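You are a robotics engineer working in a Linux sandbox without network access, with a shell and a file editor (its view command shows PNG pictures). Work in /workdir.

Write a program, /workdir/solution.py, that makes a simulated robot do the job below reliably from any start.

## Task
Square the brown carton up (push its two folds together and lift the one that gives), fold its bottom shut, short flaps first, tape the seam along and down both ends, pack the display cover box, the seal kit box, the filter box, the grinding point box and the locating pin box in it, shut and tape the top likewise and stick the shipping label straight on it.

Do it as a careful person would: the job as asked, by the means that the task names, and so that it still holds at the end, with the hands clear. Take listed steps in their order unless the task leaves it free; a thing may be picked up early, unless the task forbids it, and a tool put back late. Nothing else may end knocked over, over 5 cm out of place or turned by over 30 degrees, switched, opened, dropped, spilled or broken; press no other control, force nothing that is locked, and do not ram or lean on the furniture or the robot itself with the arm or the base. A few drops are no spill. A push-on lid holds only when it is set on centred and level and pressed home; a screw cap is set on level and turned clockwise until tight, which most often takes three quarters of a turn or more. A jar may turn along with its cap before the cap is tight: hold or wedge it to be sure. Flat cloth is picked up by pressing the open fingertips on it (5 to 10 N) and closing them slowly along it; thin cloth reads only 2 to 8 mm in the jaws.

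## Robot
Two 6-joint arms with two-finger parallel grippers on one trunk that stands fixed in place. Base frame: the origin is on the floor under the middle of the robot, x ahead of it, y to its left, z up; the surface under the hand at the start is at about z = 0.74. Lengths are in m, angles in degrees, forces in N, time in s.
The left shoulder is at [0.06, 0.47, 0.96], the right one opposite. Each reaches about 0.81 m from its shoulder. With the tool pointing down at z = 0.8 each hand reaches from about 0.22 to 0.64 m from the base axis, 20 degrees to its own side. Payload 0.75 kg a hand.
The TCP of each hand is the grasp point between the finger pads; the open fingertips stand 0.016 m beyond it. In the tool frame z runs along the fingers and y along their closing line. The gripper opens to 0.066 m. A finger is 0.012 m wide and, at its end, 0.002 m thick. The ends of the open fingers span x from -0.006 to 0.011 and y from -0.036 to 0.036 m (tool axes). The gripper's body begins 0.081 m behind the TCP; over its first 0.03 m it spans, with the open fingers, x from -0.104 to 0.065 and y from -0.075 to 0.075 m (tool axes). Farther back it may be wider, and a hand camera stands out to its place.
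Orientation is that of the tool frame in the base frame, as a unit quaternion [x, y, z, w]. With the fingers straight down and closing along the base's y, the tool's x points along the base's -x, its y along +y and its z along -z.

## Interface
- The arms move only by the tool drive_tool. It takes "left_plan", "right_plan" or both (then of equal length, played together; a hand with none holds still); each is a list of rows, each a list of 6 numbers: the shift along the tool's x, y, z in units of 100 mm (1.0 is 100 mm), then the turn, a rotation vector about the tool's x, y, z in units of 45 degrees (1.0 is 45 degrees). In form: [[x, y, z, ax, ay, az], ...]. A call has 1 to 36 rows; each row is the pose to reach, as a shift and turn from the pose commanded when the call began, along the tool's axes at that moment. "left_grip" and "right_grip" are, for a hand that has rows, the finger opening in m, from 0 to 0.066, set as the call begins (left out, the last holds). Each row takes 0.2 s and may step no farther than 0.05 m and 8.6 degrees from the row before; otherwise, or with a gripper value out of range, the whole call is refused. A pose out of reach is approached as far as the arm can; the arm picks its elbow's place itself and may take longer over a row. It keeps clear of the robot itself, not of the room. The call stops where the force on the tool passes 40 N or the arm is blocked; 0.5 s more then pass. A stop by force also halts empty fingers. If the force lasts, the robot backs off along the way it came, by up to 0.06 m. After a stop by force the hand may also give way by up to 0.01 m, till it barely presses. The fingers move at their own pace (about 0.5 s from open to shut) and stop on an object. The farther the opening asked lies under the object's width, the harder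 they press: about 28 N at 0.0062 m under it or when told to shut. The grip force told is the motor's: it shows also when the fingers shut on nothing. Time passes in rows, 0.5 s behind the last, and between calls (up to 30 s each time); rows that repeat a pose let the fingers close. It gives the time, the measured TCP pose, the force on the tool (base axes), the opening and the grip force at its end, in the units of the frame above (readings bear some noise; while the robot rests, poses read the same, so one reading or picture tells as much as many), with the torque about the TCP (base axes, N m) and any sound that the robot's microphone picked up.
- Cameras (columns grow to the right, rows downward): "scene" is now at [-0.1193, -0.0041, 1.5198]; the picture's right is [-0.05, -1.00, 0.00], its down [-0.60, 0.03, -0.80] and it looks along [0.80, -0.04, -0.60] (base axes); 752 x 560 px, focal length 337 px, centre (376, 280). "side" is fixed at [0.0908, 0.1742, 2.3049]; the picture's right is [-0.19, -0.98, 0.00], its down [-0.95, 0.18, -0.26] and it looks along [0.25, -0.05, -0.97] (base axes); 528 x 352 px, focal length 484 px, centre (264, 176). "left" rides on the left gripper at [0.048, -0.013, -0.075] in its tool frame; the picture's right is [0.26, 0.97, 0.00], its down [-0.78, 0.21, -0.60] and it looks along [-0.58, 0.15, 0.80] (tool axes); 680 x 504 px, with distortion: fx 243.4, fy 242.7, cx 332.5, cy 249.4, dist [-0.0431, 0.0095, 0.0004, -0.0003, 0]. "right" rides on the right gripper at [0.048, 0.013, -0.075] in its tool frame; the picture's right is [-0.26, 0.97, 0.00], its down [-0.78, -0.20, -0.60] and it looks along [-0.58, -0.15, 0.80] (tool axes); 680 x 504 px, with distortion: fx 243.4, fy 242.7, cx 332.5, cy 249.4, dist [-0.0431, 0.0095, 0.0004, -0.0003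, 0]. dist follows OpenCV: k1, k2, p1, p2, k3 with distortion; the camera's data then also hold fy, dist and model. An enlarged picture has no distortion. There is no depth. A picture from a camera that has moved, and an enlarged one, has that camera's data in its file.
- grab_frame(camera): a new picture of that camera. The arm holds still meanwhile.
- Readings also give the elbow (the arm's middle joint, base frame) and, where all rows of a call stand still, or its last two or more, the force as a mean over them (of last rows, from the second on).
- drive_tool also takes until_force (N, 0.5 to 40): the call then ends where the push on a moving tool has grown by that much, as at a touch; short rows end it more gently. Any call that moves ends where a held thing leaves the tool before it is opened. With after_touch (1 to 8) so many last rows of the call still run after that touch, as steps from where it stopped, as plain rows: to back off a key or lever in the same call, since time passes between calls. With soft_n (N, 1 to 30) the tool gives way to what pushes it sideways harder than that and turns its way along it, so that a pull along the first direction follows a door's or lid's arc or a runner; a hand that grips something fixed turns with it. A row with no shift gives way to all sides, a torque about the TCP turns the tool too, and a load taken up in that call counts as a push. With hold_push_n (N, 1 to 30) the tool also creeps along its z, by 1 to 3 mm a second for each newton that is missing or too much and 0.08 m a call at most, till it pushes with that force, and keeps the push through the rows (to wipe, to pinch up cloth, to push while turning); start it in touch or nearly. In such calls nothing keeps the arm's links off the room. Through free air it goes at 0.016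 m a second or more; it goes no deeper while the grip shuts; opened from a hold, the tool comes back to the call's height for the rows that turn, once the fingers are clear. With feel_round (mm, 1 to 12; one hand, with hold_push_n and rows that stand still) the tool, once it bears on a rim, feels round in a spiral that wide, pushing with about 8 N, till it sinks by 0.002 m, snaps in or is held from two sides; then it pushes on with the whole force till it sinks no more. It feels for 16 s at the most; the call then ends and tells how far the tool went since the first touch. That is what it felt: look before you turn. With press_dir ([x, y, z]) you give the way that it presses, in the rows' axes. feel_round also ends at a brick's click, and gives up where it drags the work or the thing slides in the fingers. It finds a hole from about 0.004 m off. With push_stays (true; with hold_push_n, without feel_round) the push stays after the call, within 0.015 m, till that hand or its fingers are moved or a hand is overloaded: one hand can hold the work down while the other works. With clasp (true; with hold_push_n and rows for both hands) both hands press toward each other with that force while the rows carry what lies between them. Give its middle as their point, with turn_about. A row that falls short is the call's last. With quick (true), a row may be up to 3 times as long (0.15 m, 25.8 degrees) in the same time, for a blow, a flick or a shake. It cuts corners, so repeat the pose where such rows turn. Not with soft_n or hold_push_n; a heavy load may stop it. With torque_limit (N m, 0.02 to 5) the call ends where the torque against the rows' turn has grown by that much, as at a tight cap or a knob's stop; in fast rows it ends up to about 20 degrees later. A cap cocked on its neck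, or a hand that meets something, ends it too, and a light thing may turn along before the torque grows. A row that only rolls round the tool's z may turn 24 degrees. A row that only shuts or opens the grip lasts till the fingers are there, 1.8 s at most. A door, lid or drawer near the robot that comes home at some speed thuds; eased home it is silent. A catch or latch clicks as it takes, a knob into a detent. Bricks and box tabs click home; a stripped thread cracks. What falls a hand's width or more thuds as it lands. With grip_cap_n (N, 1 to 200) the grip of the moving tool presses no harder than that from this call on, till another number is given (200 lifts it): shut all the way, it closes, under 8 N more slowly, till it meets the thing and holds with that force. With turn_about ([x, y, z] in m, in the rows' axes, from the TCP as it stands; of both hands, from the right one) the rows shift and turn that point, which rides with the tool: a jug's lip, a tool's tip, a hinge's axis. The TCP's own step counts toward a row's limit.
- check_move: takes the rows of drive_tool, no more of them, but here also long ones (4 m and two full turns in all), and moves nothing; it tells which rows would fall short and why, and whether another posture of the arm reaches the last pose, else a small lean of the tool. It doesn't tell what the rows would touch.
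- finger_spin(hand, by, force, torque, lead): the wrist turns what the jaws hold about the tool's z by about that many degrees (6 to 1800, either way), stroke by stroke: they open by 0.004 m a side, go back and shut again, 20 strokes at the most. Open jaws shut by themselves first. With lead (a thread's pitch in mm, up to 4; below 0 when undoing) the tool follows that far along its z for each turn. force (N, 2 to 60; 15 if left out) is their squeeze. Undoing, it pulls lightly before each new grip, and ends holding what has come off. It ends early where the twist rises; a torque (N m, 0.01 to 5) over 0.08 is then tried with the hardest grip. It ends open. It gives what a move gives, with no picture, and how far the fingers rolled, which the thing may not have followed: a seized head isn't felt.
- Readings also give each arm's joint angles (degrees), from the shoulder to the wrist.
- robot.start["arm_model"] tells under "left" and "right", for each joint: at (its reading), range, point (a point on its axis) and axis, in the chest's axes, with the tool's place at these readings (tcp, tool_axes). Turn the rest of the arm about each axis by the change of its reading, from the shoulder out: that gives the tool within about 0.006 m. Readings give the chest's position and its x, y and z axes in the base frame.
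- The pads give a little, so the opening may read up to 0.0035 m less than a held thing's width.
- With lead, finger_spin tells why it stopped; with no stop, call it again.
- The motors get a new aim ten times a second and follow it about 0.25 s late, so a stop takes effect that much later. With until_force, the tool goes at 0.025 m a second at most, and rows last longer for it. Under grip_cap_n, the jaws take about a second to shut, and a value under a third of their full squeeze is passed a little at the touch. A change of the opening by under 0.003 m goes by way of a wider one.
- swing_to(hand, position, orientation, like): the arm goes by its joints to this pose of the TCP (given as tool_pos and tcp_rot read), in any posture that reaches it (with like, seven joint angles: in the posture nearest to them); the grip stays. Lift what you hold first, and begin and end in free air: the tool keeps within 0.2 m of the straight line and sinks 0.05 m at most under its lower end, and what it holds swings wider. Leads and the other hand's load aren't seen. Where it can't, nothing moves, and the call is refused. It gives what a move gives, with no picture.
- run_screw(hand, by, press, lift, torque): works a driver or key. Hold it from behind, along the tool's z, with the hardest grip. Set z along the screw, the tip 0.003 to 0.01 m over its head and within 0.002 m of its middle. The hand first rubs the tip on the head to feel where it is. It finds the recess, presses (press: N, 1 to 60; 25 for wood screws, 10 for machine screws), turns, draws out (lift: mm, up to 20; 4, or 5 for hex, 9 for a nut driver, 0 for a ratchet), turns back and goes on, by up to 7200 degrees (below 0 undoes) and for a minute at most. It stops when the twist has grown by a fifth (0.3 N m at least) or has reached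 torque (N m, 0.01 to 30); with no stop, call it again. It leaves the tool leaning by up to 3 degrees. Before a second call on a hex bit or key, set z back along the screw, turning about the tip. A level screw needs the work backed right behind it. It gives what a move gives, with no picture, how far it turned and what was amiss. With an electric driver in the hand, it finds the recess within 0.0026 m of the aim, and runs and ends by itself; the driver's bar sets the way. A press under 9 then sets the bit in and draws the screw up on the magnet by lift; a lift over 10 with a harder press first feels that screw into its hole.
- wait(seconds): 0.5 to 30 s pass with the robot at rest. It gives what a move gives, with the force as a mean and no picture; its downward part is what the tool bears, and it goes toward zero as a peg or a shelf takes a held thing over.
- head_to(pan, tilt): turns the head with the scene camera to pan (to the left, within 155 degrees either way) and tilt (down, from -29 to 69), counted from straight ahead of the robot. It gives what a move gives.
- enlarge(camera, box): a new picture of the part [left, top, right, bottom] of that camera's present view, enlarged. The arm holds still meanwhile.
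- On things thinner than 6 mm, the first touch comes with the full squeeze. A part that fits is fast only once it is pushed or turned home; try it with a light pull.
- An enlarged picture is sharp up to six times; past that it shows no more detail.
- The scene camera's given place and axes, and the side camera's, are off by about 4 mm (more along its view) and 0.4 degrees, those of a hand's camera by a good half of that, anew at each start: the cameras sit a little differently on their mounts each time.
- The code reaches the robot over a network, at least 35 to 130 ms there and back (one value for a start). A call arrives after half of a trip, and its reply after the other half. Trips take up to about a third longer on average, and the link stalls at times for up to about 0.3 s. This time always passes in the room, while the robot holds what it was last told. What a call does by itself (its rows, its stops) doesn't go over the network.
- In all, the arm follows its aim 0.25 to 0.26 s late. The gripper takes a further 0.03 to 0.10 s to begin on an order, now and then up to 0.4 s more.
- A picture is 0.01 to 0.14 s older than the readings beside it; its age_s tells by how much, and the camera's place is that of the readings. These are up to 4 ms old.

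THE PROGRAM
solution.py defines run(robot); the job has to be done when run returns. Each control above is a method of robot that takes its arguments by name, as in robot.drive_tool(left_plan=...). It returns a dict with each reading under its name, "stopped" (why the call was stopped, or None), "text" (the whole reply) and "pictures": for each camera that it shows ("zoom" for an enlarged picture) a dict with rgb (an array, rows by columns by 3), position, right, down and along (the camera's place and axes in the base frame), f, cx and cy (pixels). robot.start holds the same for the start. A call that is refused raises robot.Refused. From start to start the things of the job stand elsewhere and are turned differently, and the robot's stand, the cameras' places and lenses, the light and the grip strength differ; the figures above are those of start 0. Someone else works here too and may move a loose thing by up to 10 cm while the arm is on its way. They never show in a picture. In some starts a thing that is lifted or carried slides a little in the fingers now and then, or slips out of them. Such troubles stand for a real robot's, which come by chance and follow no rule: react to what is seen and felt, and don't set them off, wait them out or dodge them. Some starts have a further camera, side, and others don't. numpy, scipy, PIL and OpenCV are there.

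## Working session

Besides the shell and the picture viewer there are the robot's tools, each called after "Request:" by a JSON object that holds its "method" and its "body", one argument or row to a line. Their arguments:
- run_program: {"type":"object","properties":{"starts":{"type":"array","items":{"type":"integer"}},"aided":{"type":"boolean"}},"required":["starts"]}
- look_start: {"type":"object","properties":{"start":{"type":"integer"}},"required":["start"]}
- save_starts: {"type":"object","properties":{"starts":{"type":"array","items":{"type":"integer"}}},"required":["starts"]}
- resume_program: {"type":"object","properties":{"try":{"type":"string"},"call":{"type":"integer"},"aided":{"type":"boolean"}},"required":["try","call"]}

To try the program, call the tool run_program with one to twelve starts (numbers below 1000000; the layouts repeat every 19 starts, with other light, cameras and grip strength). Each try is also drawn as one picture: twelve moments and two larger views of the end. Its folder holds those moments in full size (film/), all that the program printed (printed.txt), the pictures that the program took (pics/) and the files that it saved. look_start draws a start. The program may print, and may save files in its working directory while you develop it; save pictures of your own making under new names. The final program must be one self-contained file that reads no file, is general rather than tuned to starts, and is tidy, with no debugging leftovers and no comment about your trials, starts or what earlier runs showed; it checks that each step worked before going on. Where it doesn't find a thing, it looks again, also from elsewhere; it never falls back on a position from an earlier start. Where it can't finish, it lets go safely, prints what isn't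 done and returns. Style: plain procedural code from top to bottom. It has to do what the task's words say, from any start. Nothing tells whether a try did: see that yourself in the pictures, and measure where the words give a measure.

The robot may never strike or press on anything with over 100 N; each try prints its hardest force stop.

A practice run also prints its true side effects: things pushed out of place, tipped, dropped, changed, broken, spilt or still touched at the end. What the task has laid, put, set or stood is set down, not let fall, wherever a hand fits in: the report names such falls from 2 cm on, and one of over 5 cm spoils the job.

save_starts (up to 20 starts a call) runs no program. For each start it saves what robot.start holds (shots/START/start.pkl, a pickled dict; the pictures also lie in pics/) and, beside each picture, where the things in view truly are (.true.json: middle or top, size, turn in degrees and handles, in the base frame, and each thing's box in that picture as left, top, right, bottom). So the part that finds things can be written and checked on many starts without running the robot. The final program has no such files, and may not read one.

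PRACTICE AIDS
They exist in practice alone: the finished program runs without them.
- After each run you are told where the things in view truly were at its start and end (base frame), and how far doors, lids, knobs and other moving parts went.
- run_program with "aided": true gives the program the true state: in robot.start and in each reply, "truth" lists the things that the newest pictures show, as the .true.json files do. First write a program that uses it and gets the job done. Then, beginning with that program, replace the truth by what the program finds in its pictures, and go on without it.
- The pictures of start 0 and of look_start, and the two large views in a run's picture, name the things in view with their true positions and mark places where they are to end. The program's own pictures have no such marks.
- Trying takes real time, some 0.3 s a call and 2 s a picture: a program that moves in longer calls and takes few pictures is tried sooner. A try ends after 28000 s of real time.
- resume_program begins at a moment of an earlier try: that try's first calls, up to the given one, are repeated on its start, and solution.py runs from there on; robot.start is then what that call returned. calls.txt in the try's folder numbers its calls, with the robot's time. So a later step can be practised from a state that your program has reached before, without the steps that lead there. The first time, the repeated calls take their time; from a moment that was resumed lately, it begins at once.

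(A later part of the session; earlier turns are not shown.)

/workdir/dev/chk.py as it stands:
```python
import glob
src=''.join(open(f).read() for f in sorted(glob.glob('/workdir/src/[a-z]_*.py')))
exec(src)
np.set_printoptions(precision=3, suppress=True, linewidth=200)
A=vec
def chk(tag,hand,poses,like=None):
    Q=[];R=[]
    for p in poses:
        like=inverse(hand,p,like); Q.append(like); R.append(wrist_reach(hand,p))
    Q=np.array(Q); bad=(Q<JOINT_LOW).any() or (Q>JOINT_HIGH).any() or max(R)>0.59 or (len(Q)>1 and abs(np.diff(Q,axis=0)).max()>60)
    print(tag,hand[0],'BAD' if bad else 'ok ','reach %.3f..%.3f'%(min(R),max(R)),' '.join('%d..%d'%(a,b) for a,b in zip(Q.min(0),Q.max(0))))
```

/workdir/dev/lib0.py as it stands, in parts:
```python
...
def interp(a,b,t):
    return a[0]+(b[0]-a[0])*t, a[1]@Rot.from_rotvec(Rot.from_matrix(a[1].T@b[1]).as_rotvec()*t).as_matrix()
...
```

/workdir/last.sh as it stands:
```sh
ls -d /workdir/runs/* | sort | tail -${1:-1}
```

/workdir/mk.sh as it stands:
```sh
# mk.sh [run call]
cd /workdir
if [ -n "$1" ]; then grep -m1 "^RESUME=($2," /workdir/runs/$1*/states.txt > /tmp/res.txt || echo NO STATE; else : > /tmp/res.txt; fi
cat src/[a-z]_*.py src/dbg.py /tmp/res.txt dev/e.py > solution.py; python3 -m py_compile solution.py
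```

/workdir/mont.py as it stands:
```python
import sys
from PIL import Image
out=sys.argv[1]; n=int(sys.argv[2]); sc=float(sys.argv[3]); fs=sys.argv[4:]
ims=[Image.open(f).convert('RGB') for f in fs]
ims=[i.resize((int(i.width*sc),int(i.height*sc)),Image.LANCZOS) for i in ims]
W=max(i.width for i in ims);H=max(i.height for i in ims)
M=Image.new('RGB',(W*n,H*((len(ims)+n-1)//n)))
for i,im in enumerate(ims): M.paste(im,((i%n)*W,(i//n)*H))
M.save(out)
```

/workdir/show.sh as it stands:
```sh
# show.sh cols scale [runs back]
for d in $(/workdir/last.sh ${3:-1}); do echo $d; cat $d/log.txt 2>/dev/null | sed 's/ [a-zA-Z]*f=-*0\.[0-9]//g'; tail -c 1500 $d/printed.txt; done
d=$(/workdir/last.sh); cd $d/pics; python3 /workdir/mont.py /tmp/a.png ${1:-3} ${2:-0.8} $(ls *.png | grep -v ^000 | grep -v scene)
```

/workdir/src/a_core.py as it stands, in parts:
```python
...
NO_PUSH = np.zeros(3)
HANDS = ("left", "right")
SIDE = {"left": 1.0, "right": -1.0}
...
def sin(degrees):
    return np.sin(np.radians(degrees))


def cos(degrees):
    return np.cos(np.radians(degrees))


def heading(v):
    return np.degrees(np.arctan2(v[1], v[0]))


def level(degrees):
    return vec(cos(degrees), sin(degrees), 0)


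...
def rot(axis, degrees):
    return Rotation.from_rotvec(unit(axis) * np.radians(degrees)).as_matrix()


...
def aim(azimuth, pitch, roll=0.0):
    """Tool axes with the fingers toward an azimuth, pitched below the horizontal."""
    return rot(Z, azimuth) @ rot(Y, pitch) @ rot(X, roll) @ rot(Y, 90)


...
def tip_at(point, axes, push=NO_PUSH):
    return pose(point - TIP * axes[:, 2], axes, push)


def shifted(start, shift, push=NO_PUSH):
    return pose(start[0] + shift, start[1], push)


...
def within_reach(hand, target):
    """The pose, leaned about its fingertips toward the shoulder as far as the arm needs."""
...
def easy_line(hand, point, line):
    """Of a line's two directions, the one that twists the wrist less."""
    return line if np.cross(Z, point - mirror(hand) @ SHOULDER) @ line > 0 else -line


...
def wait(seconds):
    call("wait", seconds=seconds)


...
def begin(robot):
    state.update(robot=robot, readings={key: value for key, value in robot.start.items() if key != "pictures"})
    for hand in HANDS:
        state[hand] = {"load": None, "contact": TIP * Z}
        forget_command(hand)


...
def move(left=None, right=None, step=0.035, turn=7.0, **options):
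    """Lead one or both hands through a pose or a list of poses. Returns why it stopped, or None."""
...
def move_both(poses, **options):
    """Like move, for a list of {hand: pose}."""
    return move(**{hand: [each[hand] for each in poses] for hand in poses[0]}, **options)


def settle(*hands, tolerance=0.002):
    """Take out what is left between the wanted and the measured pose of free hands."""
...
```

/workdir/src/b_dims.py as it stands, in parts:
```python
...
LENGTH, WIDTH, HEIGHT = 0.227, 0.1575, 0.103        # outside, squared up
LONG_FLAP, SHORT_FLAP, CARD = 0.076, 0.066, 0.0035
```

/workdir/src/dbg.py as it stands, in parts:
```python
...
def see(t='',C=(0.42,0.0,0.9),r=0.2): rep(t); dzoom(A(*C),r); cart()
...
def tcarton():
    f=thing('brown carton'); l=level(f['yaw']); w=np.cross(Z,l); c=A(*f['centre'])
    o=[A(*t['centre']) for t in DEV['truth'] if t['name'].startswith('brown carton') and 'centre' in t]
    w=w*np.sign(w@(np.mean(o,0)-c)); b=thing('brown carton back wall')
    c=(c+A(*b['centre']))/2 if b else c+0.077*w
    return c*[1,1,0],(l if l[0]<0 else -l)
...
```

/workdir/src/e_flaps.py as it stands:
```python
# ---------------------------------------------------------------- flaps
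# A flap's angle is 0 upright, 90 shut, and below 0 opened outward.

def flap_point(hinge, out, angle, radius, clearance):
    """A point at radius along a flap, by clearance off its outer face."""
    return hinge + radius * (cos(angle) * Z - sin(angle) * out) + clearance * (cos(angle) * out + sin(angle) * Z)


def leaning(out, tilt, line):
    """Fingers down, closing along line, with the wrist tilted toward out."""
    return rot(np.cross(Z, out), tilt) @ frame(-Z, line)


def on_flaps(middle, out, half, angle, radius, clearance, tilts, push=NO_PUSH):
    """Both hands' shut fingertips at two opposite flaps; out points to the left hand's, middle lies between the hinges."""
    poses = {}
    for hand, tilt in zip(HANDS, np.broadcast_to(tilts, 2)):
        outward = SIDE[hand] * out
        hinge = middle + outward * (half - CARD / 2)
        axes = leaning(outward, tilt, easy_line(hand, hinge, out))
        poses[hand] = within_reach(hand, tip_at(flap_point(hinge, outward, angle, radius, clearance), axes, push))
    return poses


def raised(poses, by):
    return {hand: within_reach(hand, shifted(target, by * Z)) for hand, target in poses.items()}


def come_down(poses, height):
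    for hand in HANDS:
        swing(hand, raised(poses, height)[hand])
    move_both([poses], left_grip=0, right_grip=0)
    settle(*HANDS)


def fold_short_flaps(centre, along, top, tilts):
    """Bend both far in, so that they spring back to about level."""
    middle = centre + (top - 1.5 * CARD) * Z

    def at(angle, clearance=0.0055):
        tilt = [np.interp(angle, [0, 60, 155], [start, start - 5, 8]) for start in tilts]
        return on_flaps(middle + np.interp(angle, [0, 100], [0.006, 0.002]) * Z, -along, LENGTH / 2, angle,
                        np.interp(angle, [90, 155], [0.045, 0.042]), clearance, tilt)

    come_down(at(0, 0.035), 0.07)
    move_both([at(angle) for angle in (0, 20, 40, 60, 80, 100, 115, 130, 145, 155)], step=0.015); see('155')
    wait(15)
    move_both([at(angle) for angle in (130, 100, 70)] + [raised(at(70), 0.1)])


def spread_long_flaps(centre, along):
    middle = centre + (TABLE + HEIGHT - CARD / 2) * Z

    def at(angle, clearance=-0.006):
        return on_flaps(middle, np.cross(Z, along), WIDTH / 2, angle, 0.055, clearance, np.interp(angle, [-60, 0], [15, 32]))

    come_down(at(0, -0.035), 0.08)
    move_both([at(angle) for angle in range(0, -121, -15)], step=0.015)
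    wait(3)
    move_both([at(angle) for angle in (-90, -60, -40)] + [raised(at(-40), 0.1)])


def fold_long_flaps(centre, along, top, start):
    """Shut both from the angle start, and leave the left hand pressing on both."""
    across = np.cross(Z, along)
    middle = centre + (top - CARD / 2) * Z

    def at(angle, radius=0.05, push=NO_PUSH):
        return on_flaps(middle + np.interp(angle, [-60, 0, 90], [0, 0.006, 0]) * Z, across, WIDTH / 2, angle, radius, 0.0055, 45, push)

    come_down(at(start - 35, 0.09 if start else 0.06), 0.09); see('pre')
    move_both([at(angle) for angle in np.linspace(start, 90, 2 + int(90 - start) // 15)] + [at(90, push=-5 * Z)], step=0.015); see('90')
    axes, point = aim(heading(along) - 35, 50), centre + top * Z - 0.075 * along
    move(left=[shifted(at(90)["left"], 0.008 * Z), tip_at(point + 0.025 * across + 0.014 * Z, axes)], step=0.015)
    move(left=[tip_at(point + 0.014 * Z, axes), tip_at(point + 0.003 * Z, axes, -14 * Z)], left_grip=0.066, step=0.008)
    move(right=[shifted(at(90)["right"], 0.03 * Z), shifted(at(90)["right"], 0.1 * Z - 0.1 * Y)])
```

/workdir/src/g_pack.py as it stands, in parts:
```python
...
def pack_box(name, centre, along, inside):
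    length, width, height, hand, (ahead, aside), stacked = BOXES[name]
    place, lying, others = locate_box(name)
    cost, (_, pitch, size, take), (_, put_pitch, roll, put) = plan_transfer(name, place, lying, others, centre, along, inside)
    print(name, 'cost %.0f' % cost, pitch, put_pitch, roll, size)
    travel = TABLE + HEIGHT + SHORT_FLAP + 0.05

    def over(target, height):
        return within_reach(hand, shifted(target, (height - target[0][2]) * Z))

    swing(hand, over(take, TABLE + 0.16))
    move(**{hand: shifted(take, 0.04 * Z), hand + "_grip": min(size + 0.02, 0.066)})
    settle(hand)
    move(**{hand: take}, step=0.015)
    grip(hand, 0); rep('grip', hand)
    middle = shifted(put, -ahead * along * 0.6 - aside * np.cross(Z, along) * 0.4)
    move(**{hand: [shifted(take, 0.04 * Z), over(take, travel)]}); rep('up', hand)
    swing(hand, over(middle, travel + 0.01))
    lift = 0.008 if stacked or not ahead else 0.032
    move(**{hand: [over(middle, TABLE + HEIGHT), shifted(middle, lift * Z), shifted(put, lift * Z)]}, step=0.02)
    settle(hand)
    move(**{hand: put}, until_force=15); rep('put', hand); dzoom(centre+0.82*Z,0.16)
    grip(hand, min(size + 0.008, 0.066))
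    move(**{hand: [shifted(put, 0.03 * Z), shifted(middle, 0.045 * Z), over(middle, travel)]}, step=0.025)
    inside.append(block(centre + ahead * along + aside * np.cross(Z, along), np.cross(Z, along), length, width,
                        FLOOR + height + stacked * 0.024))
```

```bash
cd /workdir; ./show.sh 4 0.52 | cut -c1-170 | grep -v "^\(flipped\|off\|packed\|short\)"
```

```text
/workdir/runs/045_start2
 C=([0.347, -0.046, 0.792], 147.0, 90) bbf=90.2 bw=88.6 lw=91.4 rw=91.4
MARK flipped 175 t 227.1
[0.3905 0.0175 0.    ] [-0.8387  0.5446  0.    ]
 C=([0.348, -0.047, 0.792], 147.0, 90) Fbf=90.2 Ftf=-66.7 btf=-65.1 bw=88.6 lw=91.4 rw=91.4
MARK spread 183 t 242.2
display cover box cost 0 0 0 0 0.058
grip l tip [0.345 0.311 0.751] err [ 1.  1. -0.] rot [0.  0.  0.3] F [1. 0. 8.] w 0.0576 q [ 29.  21. 126.   0.  33. 112.]
up l tip [0.344 0.311 0.941] err [-0.  1. -2.] rot [0.3 0.1 0.1] F [-0. -1. -5.] w 0.0576 q [ 29.  -3. 113.  -0.  70. 111.]
put l tip [0.393 0.016 0.761] err [ 2. -1.  2.] rot [ 0.  -0.3 -0. ] F [-1.  2.  0.] w 0.0576 q [ 54.  56.  55.  -0.  70. -69.]
seal kit box cost 37 -30 -30 -10 0.05
grip l tip [0.673 0.214 0.751] err [-1. -6. -1.] rot [-0.1 -0.3 -0.1] F [-1.  1.  3.] w 0.049 q [24. 58. 58. -5. 34.  9.]
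up l tip [0.672 0.212 0.946] err [-2. -7.  1.] rot [-0.1 -0.2 -0.9] F [ 1. -1. -3.] w 0.049 q [24. 43. 48. -3. 56.  6.]
put l tip [ 0.457 -0.01   0.765] err [ 1. -2.  0.] rot [-0.5 -0.2 -0. ] F [-2.  2.  3.] w 0.049 q [ 57.  52.  68. -32.  39.  43.]
filter box cost 0 0 0 0 0.036
grip l tip [0.489 0.428 0.761] err [ 0.  0. -2.] rot [-0.1  0.2  0.4] F [-2.  0.  3.] w 0.035 q [  6.  33. 100.   0.  48.  39.]
up l tip [0.489 0.428 0.942] err [ 1. -0. -1.] rot [-0.3  0.2  0.2] F [-0. -1. -3.] w 0.035 q [ 6. 16. 88.  0. 76. 39.]
put l tip [0.409 0.044 0.795] err [-0.  0. -0.] rot [-0.   0.5 -0. ] F [-2.  1.  2.] w 0.035 q [ 50.  50.  59.   0.  71. 107.]
grinding point box cost 25 20 20 -5 0.045
grip l tip [0.356 0.566 0.748] err [ 0.  0. -1.] rot [-0.2  0.2 -0. ] F [0. 0. 3.] w 0.0444 q [-26.  28. 116.  15.  53.  25.]
up l tip [0.356 0.566 0.941] err [ 0.  0. -3.] rot [-0.3  0.3 -0.1] F [-0.  0. -4.] w 0.0444 q [-26.   6. 106.  12.  86.  33.]
STOP 234 drive_tool stopped in row 1 (left hand): the force on the tool changed by as much as was asked; the commanded pose now lies on the row's line, as far along as th
  SHORT 234 ["stopped in row 1 (left hand): the force on the tool changed by as much as was asked; the commanded pose now lies on the row's line, as far along as the tool
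put l tip [0.343 0.07  0.767] err [0. 0. 0.] rot [0. 0. 0.] F [-2.  3. -0.] w 0.0442 q [54. 57. 53.  2. 91. 22.]
locating pin box cost 1 5 5 0 0.04
grip r tip [ 0.485 -0.444  0.754] err [ 1. -0. -1.] rot [ 0.1  0.1 -0.2] F [0. 0. 5.] w 0.0401 q [  6.  33. 101.  -7.  46. -79.]
up r tip [ 0.484 -0.445  0.941] err [-0. -1. -2.] rot [ 0.1  0.1 -0.5] F [-1. -1. -3.] w 0.0401 q [  6.  15.  90.  -5.  76. -82.]
put r tip [ 0.372 -0.012  0.792] err [-1.  0.  5.] rot [0.2 0.2 0.4] F [-2. -1. 16.] w 0.0394 q [56. 56. 48.  0. 81. -2.]
 C=([0.354, -0.052, 0.792], 148.0, 90) Ftf=-66.6 btf=-65.0 bw=88.6 ltf=-1.4 rw=91.4
MARK packed 253 t 342.4
display cover box (np.float64(0.009955486738230677), np.float64(-0.0024775560144854863), 0.756, 57.0, 0)
seal kit box (np.float64(0.07091789401317203), np.float64(0.01564935489841355), 0.76, -34.0, 0)
filter box (np.float64(-0.013714599269500126), np.float64(0.03580725857807362), 0.786, -122.0, 90)
grinding point box (np.float64(-0.06084391051483701), np.float64(0.014740032335870592), 0.758, 55.0, 0)
locating pin box (np.float64(-0.002798267904333762), np.float64(-0.025068300635176212), 0.782, 154.0, 0)
155 l tip [0.326 0.056 0.808] err [ 4. -3.  4.] rot [-0.6 -0.5  0.1] F [-0.  3.  3.] w 0.0 q [ 59.  32.  91.  -5.  50. -60.]
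155 r tip [ 0.494 -0.047  0.826] err [ 21. -12.  22.] rot [ 1.3 -1.6 -2.2] F [ -7. -11.  17.] w 0.0 q [ 42.  53.  47.   8.  70. -16.]
 C=([0.348, -0.046, 0.792], 148.0, 90) Fbf=90.1 bw=88.6 lbf=89.8 ltf=21.9 lw=91.4 rbf=89.8 rtf=132.6 rw=91.4
 C=([0.309, -0.023, 0.792], 148.0, 90) Ftf=-66.5 btf=-64.9 bw=88.6 lbf=89.7 ltf=10.2 lw=91.4 rbf=89.7 rtf=80.1 rw=91.4
MARK short 262 t 369.1
pre l tip [0.439 0.18  0.813] err [ 1.  1. -2.] rot [-0.1  0.1  0.3] F [ 2. -0.  2.] w 0.0 q [ 19.  42.  84.  46.  73. -34.]
pre r tip [ 0.264 -0.097  0.815] err [-1.  1. -1.] rot [ 0.1 -0.1  0.3] F [1. 1. 4.] w 0.0 q [  63.   15.  138. -169.   18.   83.]
 C=([0.309, -0.023, 0.792], 148.0, 90) Fbf=90.0 Ftf=-66.5 bbf=90.0 btf=-64.9 bw=88.6 lbf=89.7 rbf=89.7 rtf=80.1 rw=91.4
  SHORT 268 ["right hand out of reach, approached as far as the arm can: row 7 (row 7: the arm can't take that pose from this posture; short by 0.006 m and 1.0 degrees)"]
90 l tip [0.409 0.13  0.884] err [43. 67. 38.] rot [0.4 0.4 0.1] F [ 6. -1. -5.] w 0.0 q [ 26.  33.  85.  47.  75. -24.]
90 r tip [ 0.295 -0.056  0.877] err [-42. -73.  31.] rot [-0.4 -0.4  0.5] F [-1.  0. -1.] w 0.0 q [ 62.  11. 125. -97.   3.   8.]
 C=([0.31, -0.023, 0.792], 148.0, 90) Fbf=90.0 Ftf=-31.8 bbf=90.0 btf=-28.1 bw=88.6 ltf=10.2 lw=91.4 rtf=80.1 rw=91.4
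long l tip [0.327 0.148 0.888] err [39. 67. 42.] rot [ 0.8 -0.3  0.2] F [1. 1. 0.] w 0.066 q [ 43.   2. 131.  56.  18. -74.]
long r tip [ 0.297 -0.147  1.004] err [-41. -66.  57.] rot [ 3.4 -2.1  0.6] F [1. 4. 0.] w 0.0 q [  50.  -18.  131.   19.   19. -114.]
 C=([0.313, -0.02, 0.792], 148.0, 90) Fbf=90.0 Ftf=-50.7 bbf=90.0 btf=-44.5 bw=88.6 ltf=10.1 rbf=89.7 rtf=79.7 rw=91.4
MARK long 273 t 385.4
```

View /tmp/a.png

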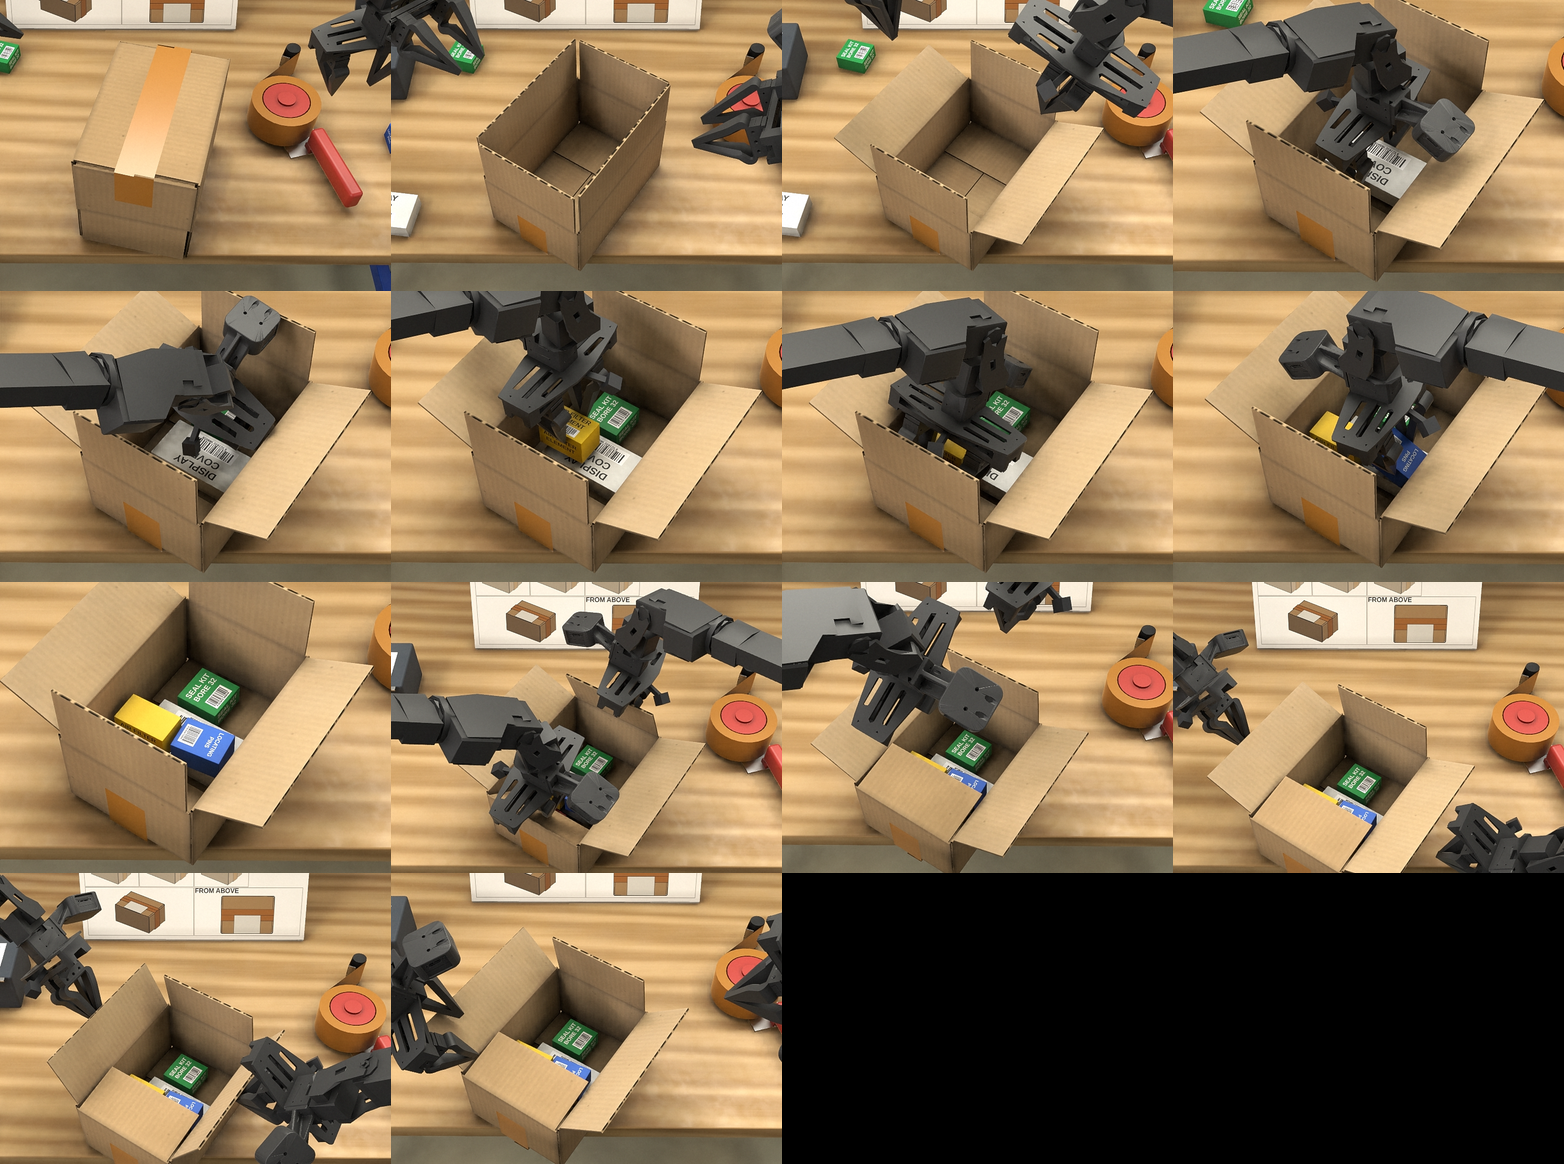

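```bash
cd /workdir; cat > dev/e.py <<'E'
def run(robot):
    begin(robot); V=(0.4,0.0,0.87); see('',V)
    C,t=tcarton(); along=-t; tilts=(35,15); middle=C+(0.843-1.5*CARD)*Z
    def at(angle, clearance=0.0055):
        tilt = [np.interp(angle, [0, 60, 155], [start, start - 5, 8]) for start in tilts]
        return on_flaps(middle + np.interp(angle, [0, 100], [0.006, 0.002]) * Z, -along, LENGTH / 2, angle,
                        np.interp(angle, [90, 155], [0.045, 0.042]), clearance, tilt)
    come_down(at(0, 0.035), 0.07); see('pre',V)
    for a in (0,20,40,60,80,100):
        move_both([at(a)], step=0.015); see(a,V)
E
./mk.sh 045 253
```

```text
(no output)
```

Request:
{"method": "resume_program", "body": {
  "try": "045_start2",
  "call": 253,
  "aided": true
}}

```text
start 2: the program ran to its end; ended at 354 s after 18 calls; force stops 0; side effects: pk carton left top is still touched; pk carton right top is still touched; picture: runs/046_start2/film.png
truly, at the start (base frame, m): brown carton middle [0.465, 0.125, 0.742], turned -90.0 degrees; display cover box middle [0.344, 0.31, 0.752], turned -98.0 degrees; brown carton inside top [0.42, 0.125, 0.818], turned -90.0 degrees; seal kit box middle [0.67, 0.221, 0.752], turned -18.0 degrees; filter box middle [0.489, 0.428, 0.758], turned -147.0 degrees; grinding point box middle [0.357, 0.568, 0.751], turned 152.0 degrees; locating pin box middle [0.484, -0.443, 0.754], turned -180.0 degrees; shipping label middle [0.6, 0.37, 0.815], turned -90.0 degrees; brown carton back bottom flap middle [0.376, -0.025, 0.751], turned to 0.0 degrees (shut 90.0, open 0.0); brown carton back wall middle [0.465, -0.025, 0.751], turned to 178.0 degrees (shut 90.0, open 0.0); brown carton front bottom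 flap middle [0.376, 0.125, 0.742], turned to 0.0 degrees (shut 90.0, open 0.0); brown carton left bottom flap middle [0.38, 0.16, 0.748], turned to 0.0 degrees (shut 90.0, open 0.0); brown carton left wall middle [0.465, 0.16, 0.748], turned to 2.0 degrees (shut 90.0, open 0.0); brown carton back top flap middle [0.554, -0.025, 0.751], turned to 0.0 degrees (shut 90.0, open 0.0); label feeder middle [0.626, 0.37, 0.777], turned -90.0 degrees; brown carton front top flap middle [0.554, 0.125, 0.742], turned to 0.0 degrees (shut 90.0, open 0.0)
truly, at the end (base frame, m): brown carton middle [0.352, -0.051, 0.792], turned 148.0 degrees; display cover box middle [0.396, 0.01, 0.755], turned 57.0 degrees; seal kit box middle [0.457, -0.008, 0.76], turned -34.0 degrees; filter box middle [0.397, 0.055, 0.785], turned -122.0 degrees; grinding point box middle [0.347, 0.063, 0.758], turned 55.0 degrees; shipping label middle [0.6, 0.37, 0.815], turned -90.0 degrees; brown carton right top flap middle [0.332, 0.052, 0.839], turned to 90.3 degrees (shut 90.0, open 0.0); brown carton left top flap middle [0.478, -0.039, 0.875], turned to 21.8 degrees (shut 90.0, open 0.0); brown carton left wall middle [0.49, -0.047, 0.792], turned to 91.4 degrees (shut 90.0, open 0.0); brown carton right wall middle [0.301, 0.073, 0.792], turned to 91.4 degrees (shut 90.0, open 0.0); brown carton right bottom flap middle [0.332, 0.052, 0.745], turned to 89.8 degrees (shut 90.0, open 0.0); brown carton left bottom flap middle [0.458, -0.026, 0.745], turned to 89.8 degrees (shut 90.0, open 0.0); brown carton front top flap middle [0.334, -0.08, 0.858], turned to -66.5 degrees (shut 90.0, open 0.0); brown carton back wall middle [0.438, 0.077, 0.792], turned to 88.6 degrees (shut 90.0, open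 0.0); brown carton front bottom flap middle [0.373, -0.019, 0.742], turned to 90.1 degrees (shut 90.0, open 0.0); brown carton back top flap middle [0.456, 0.106, 0.859], turned to -65.0 degrees (shut 90.0, open 0.0)
truly, parts that move: brown carton back bottom flap turns from 90 (shut) to 0 (open) degrees: 0 at the start, 0 to 90.3 on the way, 90 at the end; brown carton back wall turns from 90 (shut) to 0 (open) degrees: 178 at the start, 88.6 to 178 on the way, 88.6 at the end; brown carton front bottom flap turns from 90 (shut) to 0 (open) degrees: 0 at the start, 0 to 90.2 on the way, 90.1 at the end; brown carton left bottom flap turns from 90 (shut) to 0 (open) degrees: 0 at the start, 0 to 90 on the way, 89.8 at the end; brown carton left wall turns from 90 (shut) to 0 (open) degrees: 2 at the start, 2 to 91.4 on the way, 91.4 at the end; brown carton back top flap turns from 90 (shut) to 0 (open) degrees: 0 at the start, -65 to 0 on the way, -65 at the end; brown carton front top flap turns from 90 (shut) to 0 (open) degrees: 0 at the start, -117.5 to 1.1 on the way, -66.5 at the end; brown carton right bottom flap turns from 90 (shut) to 0 (open) degrees: 90.4 at the start, 89.8 to 90.4 on the way, 89.8 at the end
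```

```bash
cd /workdir; ./show.sh 3 0.62 | cut -c1-170 | tail -24
```

```text
 l tip [0.349 0.351 0.984] err [-1.  1. -0.] rot [ 0.2 -0.2  0.1] F [ 2. -0. -0.] w 0.053 q [ 22.  -8. 110.  -0.  77.  23.]
 r tip [ 0.35  -0.349  0.984] err [ 0.  1. -0.] rot [0.2 0.2 0. ] F [5. 3. 1.] w 0.0482 q [ 22.  -7. 110.   0.  78.  22.]
 C=([0.354, -0.052, 0.792], 148.0, 90) Ftf=-66.6 btf=-65.0 bw=88.6 ltf=-1.4 lw=91.4 rw=91.4
pre l tip [0.271 0.089 0.888] err [-1. -1. -0.] rot [ 0.   0.  -0.2] F [ 0. -0.  2.] w 0.0 q [ 71.   7. 121. -44.  31. -16.]
pre r tip [ 0.521 -0.065  0.889] err [-0.  1.  0.] rot [ 0.1 -0.2  0.4] F [11.  8.  0.] w 0.0 q [ 36.  47.  50.  16.  70. -23.]
 C=([0.354, -0.052, 0.792], 148.0, 90) Ftf=-66.6 btf=-65.0 bw=88.6 lbf=89.8 ltf=-1.4 lw=91.4 rbf=89.8 rw=91.4
0 l tip [0.297 0.075 0.888] err [-1.  0. -0.] rot [ 0.1  0.  -0. ] F [-2.  5.  1.] w 0.0 q [ 68.  11. 116. -41.  31. -22.]
0 r tip [ 0.5   -0.052  0.891] err [ 3. -2.  2.] rot [ 0.1 -0.6 -0.3] F [-3. -4. -1.] w 0.0 q [ 38.  46.  49.  15.  72. -20.]
 C=([0.354, -0.052, 0.792], 148.0, 90) Ftf=-66.6 btf=-65.0 bw=88.6 lbf=89.8 ltf=3.3 lw=91.4 rbf=89.8 rw=91.4
20 l tip [0.306 0.066 0.885] err [-4. -0. -2.] rot [ 0.3  0.2 -0.3] F [-6.  7.  2.] w 0.0 q [ 67.  13. 112. -36.  32. -29.]
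20 r tip [ 0.492 -0.049  0.891] err [ 8. -8.  3.] rot [-0.  -0.6 -0.9] F [-3. -6.  2.] w 0.0 q [ 40.  47.  48.  14.  74. -18.]
 C=([0.354, -0.052, 0.792], 148.0, 90) Ftf=-66.6 btf=-65.0 bw=88.6 lbf=89.8 ltf=9.3 lw=91.4 rbf=89.8 rtf=9.3 rw=91.4
40 l tip [0.318 0.057 0.879] err [-5. -2. -1.] rot [ 0.1  0.1 -0.5] F [-6.  8.  3.] w 0.0 q [ 65.  16. 108. -32.  33. -34.]
40 r tip [ 0.484 -0.045  0.885] err [ 13. -11.   5.] rot [ 0.  -0.6 -1.3] F [-6. -9.  2.] w 0.0 q [ 41.  48.  48.  12.  75. -17.]
 C=([0.354, -0.052, 0.792], 148.0, 90) Ftf=-66.6 btf=-65.0 bw=88.6 lbf=89.8 ltf=17.5 lw=91.4 rbf=89.8 rtf=29.1 rw=91.4
60 l tip [0.328 0.05  0.87 ] err [-5. -2.  2.] rot [-0.1  0.  -0.5] F [-5.  6.  5.] w 0.0 q [ 64.  19. 105. -29.  33. -38.]
60 r tip [ 0.484 -0.047  0.874] err [ 23. -19.   5.] rot [ 0.  -1.2 -2.5] F [ 7. -2.  7.] w 0.0 q [ 42.  48.  49.  10.  73. -15.]
 C=([0.354, -0.052, 0.792], 148.0, 90) Ftf=-66.6 btf=-65.0 bw=88.6 lbf=89.8 ltf=20.3 lw=91.4 rbf=89.8 rtf=47.6 rw=91.4
80 l tip [0.335 0.045 0.856] err [-4. -3.  3.] rot [-0.6 -0.3 -0.7] F [-5.  6.  4.] w 0.0 q [ 62.  23. 100. -21.  36. -45.]
80 r tip [ 0.487 -0.048  0.865] err [ 31. -24.  11.] rot [ 0.1 -1.9 -3. ] F [ -1. -11.   6.] w 0.0 q [ 42.  50.  47.   9.  74. -14.]
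 C=([0.354, -0.052, 0.792], 148.0, 90) Ftf=-66.5 btf=-65.0 bw=88.6 lbf=89.8 ltf=20.8 lw=91.4 rbf=89.8 rtf=68.8 rw=91.4
100 l tip [0.337 0.044 0.84 ] err [-3. -3.  3.] rot [-0.5  0.  -0.7] F [-6.  6.  5.] w 0.0 q [ 61.  26.  96. -15.  40. -52.]
100 r tip [ 0.49 -0.05  0.85] err [ 35. -27.  13.] rot [ 0.3 -2.3 -3.5] F [10. -2. 10.] w 0.0 q [ 42.  50.  50.   8.  71. -14.]
 C=([0.352, -0.051, 0.792], 148.0, 90) Fbf=90.1 Ftf=-66.5 bw=88.6 lbf=89.8 ltf=21.8 lw=91.4 rbf=89.8 rtf=90.3 rw=91.4
```

View /tmp/a.png

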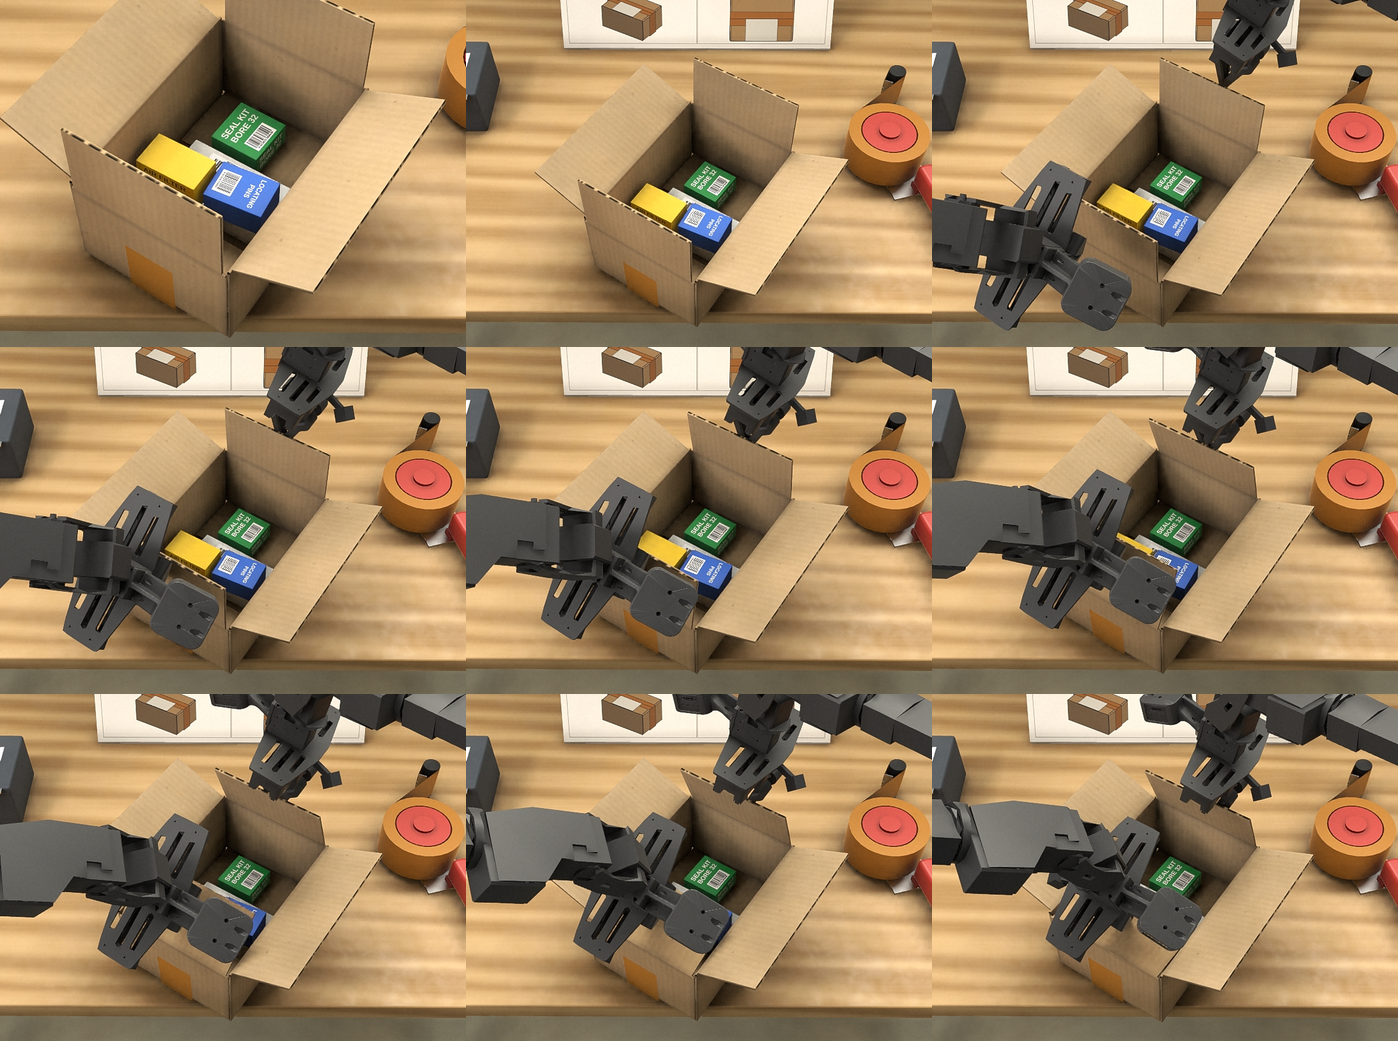

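```bash
cd /workdir; python3 - <<'E'
s=open('src/e_flaps.py').read()
a=s.index('def on_flaps'); b=s.index('def raised')
s=s[:a]+'''def on_flaps(middle, out, half, angle, radius, clearance, tilts, force=0.0, swerve=(0, 0)):
    """Both hands' shut fingertips at two opposite flaps; out points to the left hand's, middle lies between the hinges."""
    poses = {}
    for hand, tilt, turn in zip(HANDS, np.broadcast_to(tilts, 2), swerve):
        outward = SIDE[hand] * out
        hinge = middle + outward * (half - CARD / 2)
        axes = rot(Z, turn) @ leaning(outward, tilt, easy_line(hand, hinge, out))
        push = -force * (cos(angle) * outward + sin(angle) * Z)
        poses[hand] = within_reach(hand, tip_at(flap_point(hinge, outward, angle, radius, clearance), axes, push))
    return poses


'''+s[b:]
a=s.index('def fold_short_flaps'); b=s.index('def spread_long_flaps')
s=s[:a]+'''def fold_short_flaps(centre, along, top, tilts):
    """Bend both far in, so that they spring back to about level."""
    middle = centre + (top - 1.5 * CARD) * Z

    def at(angle, clearance=0.004, force=FLAP_FORCE):
        tilt = [np.interp(angle, [0, 60, 155], [start, start - 5, 8]) for start in tilts]
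        return on_flaps(middle + np.interp(angle, [0, 60, 100], [0.004, 0.006, 0.002]) * Z, -along, LENGTH / 2, angle,
                        np.interp(angle, [60, 90, 155], [0.05, 0.047, 0.044]), clearance, tilt, force)

    come_down(at(0, 0.035, 0), 0.07)
    move_both([at(0, force=0), at(20), at(40)], step=0.012); see(40)
    settle(*HANDS)
    move_both([at(60), at(80)], step=0.012); see(80)
    settle(*HANDS)
    move_both([at(angle) for angle in (100, 115, 130, 145, 158)], step=0.012); see('155')
    wait(15)
    move_both([at(angle, force=0) for angle in (130, 100, 70)] + [raised(at(70, force=0), 0.1)])


'''+s[b:]
s=s.replace("# A flap's angle is 0 upright, 90 shut, and below 0 opened outward.\n","# A flap's angle is 0 upright, 90 shut, and below 0 opened outward.\n\nFLAP_FORCE = 2.8                        # what a crease resists with, at the fingertips\n\n")
a=s.index("    def at(angle, radius=0.05, push=NO_PUSH):"); b=s.index("    axes, point = aim(heading(along) - 35")
s=s[:a]+'''    def at(angle, radius=0.05, force=FLAP_FORCE):
        return on_flaps(middle + np.interp(angle, [-60, 0, 90], [0, 0.006, 0]) * Z, across, WIDTH / 2, angle, radius, 0.0055, 45,
                        force, (10, 40))

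    come_down(at(start - 35, 0.09 if start else 0.06, 0), 0.09); see('pre')
    move_both([at(angle) for angle in np.linspace(start, 90, 2 + int(90 - start) // 15)] + [at(90, force=7)], step=0.015); see('90')
'''+s[b:]
s=s.replace("move(left=[shifted(at(90)","move(left=[shifted(at(90)")
open('src/e_flaps.py','w').write(s)
s=open('src/g_pack.py').read()
s=s.replace("middle = shifted(put, -ahead * along * 0.6 - aside * np.cross(Z, along) * 0.4)","middle = shifted(put, -0.01 * np.sign(ahead) * along)")
s=s.replace("until_force=15","until_force=20")
open('src/g_pack.py','w').write(s)
E
cat > /tmp/t.py <<'E'
exec(open('/workdir/dev/chk.py').read())
for sw in ((10,40),(0,30),(10,-40)):
 for top,start,y in ((0.919,0,-0.03),(0.843,-68,0.01)):
  for x,yaw in ((0.36,-33),(0.43,-20)):
    al=level(yaw); mid=A(x,y,top)
    at=lambda a,r:on_flaps(mid,np.cross(Z,al),WIDTH/2,a,r,0.0055,45,0,sw)
    P=[raised(at(start-35,0.09),0.09),at(start-35,0.09)]+[at(a,0.05) for a in range(start,91,10)]
    for h in HANDS[sw!=(10,40):]: chk('%s %.2f %.2f %d'%(sw,top,x,yaw),h,[p[h] for p in P])
E
python3 /tmp/t.py
```

```text
(10, 40) 0.92 0.36 -33 l ok  reach 0.517..0.568 29..41 29..34 52..74 44..48 63..90 -1..10
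(10, 40) 0.92 0.36 -33 r ok  reach 0.354..0.421 35..41 -10..17 103..119 43..55 45..65 -1..16
(10, 40) 0.92 0.43 -20 l ok  reach 0.528..0.566 26..38 29..37 53..69 42..46 58..83 5..17
(10, 40) 0.92 0.43 -20 r ok  reach 0.452..0.508 24..33 10..32 77..94 45..48 66..85 -10..1
(10, 40) 0.84 0.36 -33 l ok  reach 0.480..0.495 22..38 31..41 81..86 47..53 57..73 -27..-13
(10, 40) 0.84 0.36 -33 r ok  reach 0.299..0.433 39..45 2..28 100..132 60..87 36..41 135..173
(10, 40) 0.84 0.43 -20 l ok  reach 0.479..0.498 19..34 31..40 80..86 49..54 52..66 -23..-4
(10, 40) 0.84 0.43 -20 r ok  reach 0.410..0.518 26..36 19..42 73..106 50..58 55..63 -33..-7
(0, 30) 0.92 0.36 -33 r ok  reach 0.335..0.402 38..43 -14..13 108..124 39..56 35..56 5..27
(0, 30) 0.92 0.43 -20 r ok  reach 0.428..0.484 25..34 5..28 85..101 44..50 56..76 -4..8
(0, 30) 0.84 0.36 -33 r BAD reach 0.279..0.414 43..47 0..25 105..136 64..103 28..31 130..178
(0, 30) 0.84 0.43 -20 r ok  reach 0.384..0.494 27..38 15..38 82..112 53..66 47..54 -33..-4
(10, -40) 0.92 0.36 -33 r BAD reach 0.347..0.416 69..73 -11..16 104..121 -55..-41 42..62 159..179
(10, -40) 0.92 0.43 -20 r ok  reach 0.357..0.426 51..55 -9..17 101..119 -46..-22 25..42 121..152
(10, -40) 0.84 0.36 -33 r ok  reach 0.306..0.437 71..77 3..29 98..130 -83..-59 38..43 7..43
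(10, -40) 0.84 0.43 -20 r BAD reach 0.310..0.443 53..58 4..30 97..129 -122..-56 17..23 -178..176
```

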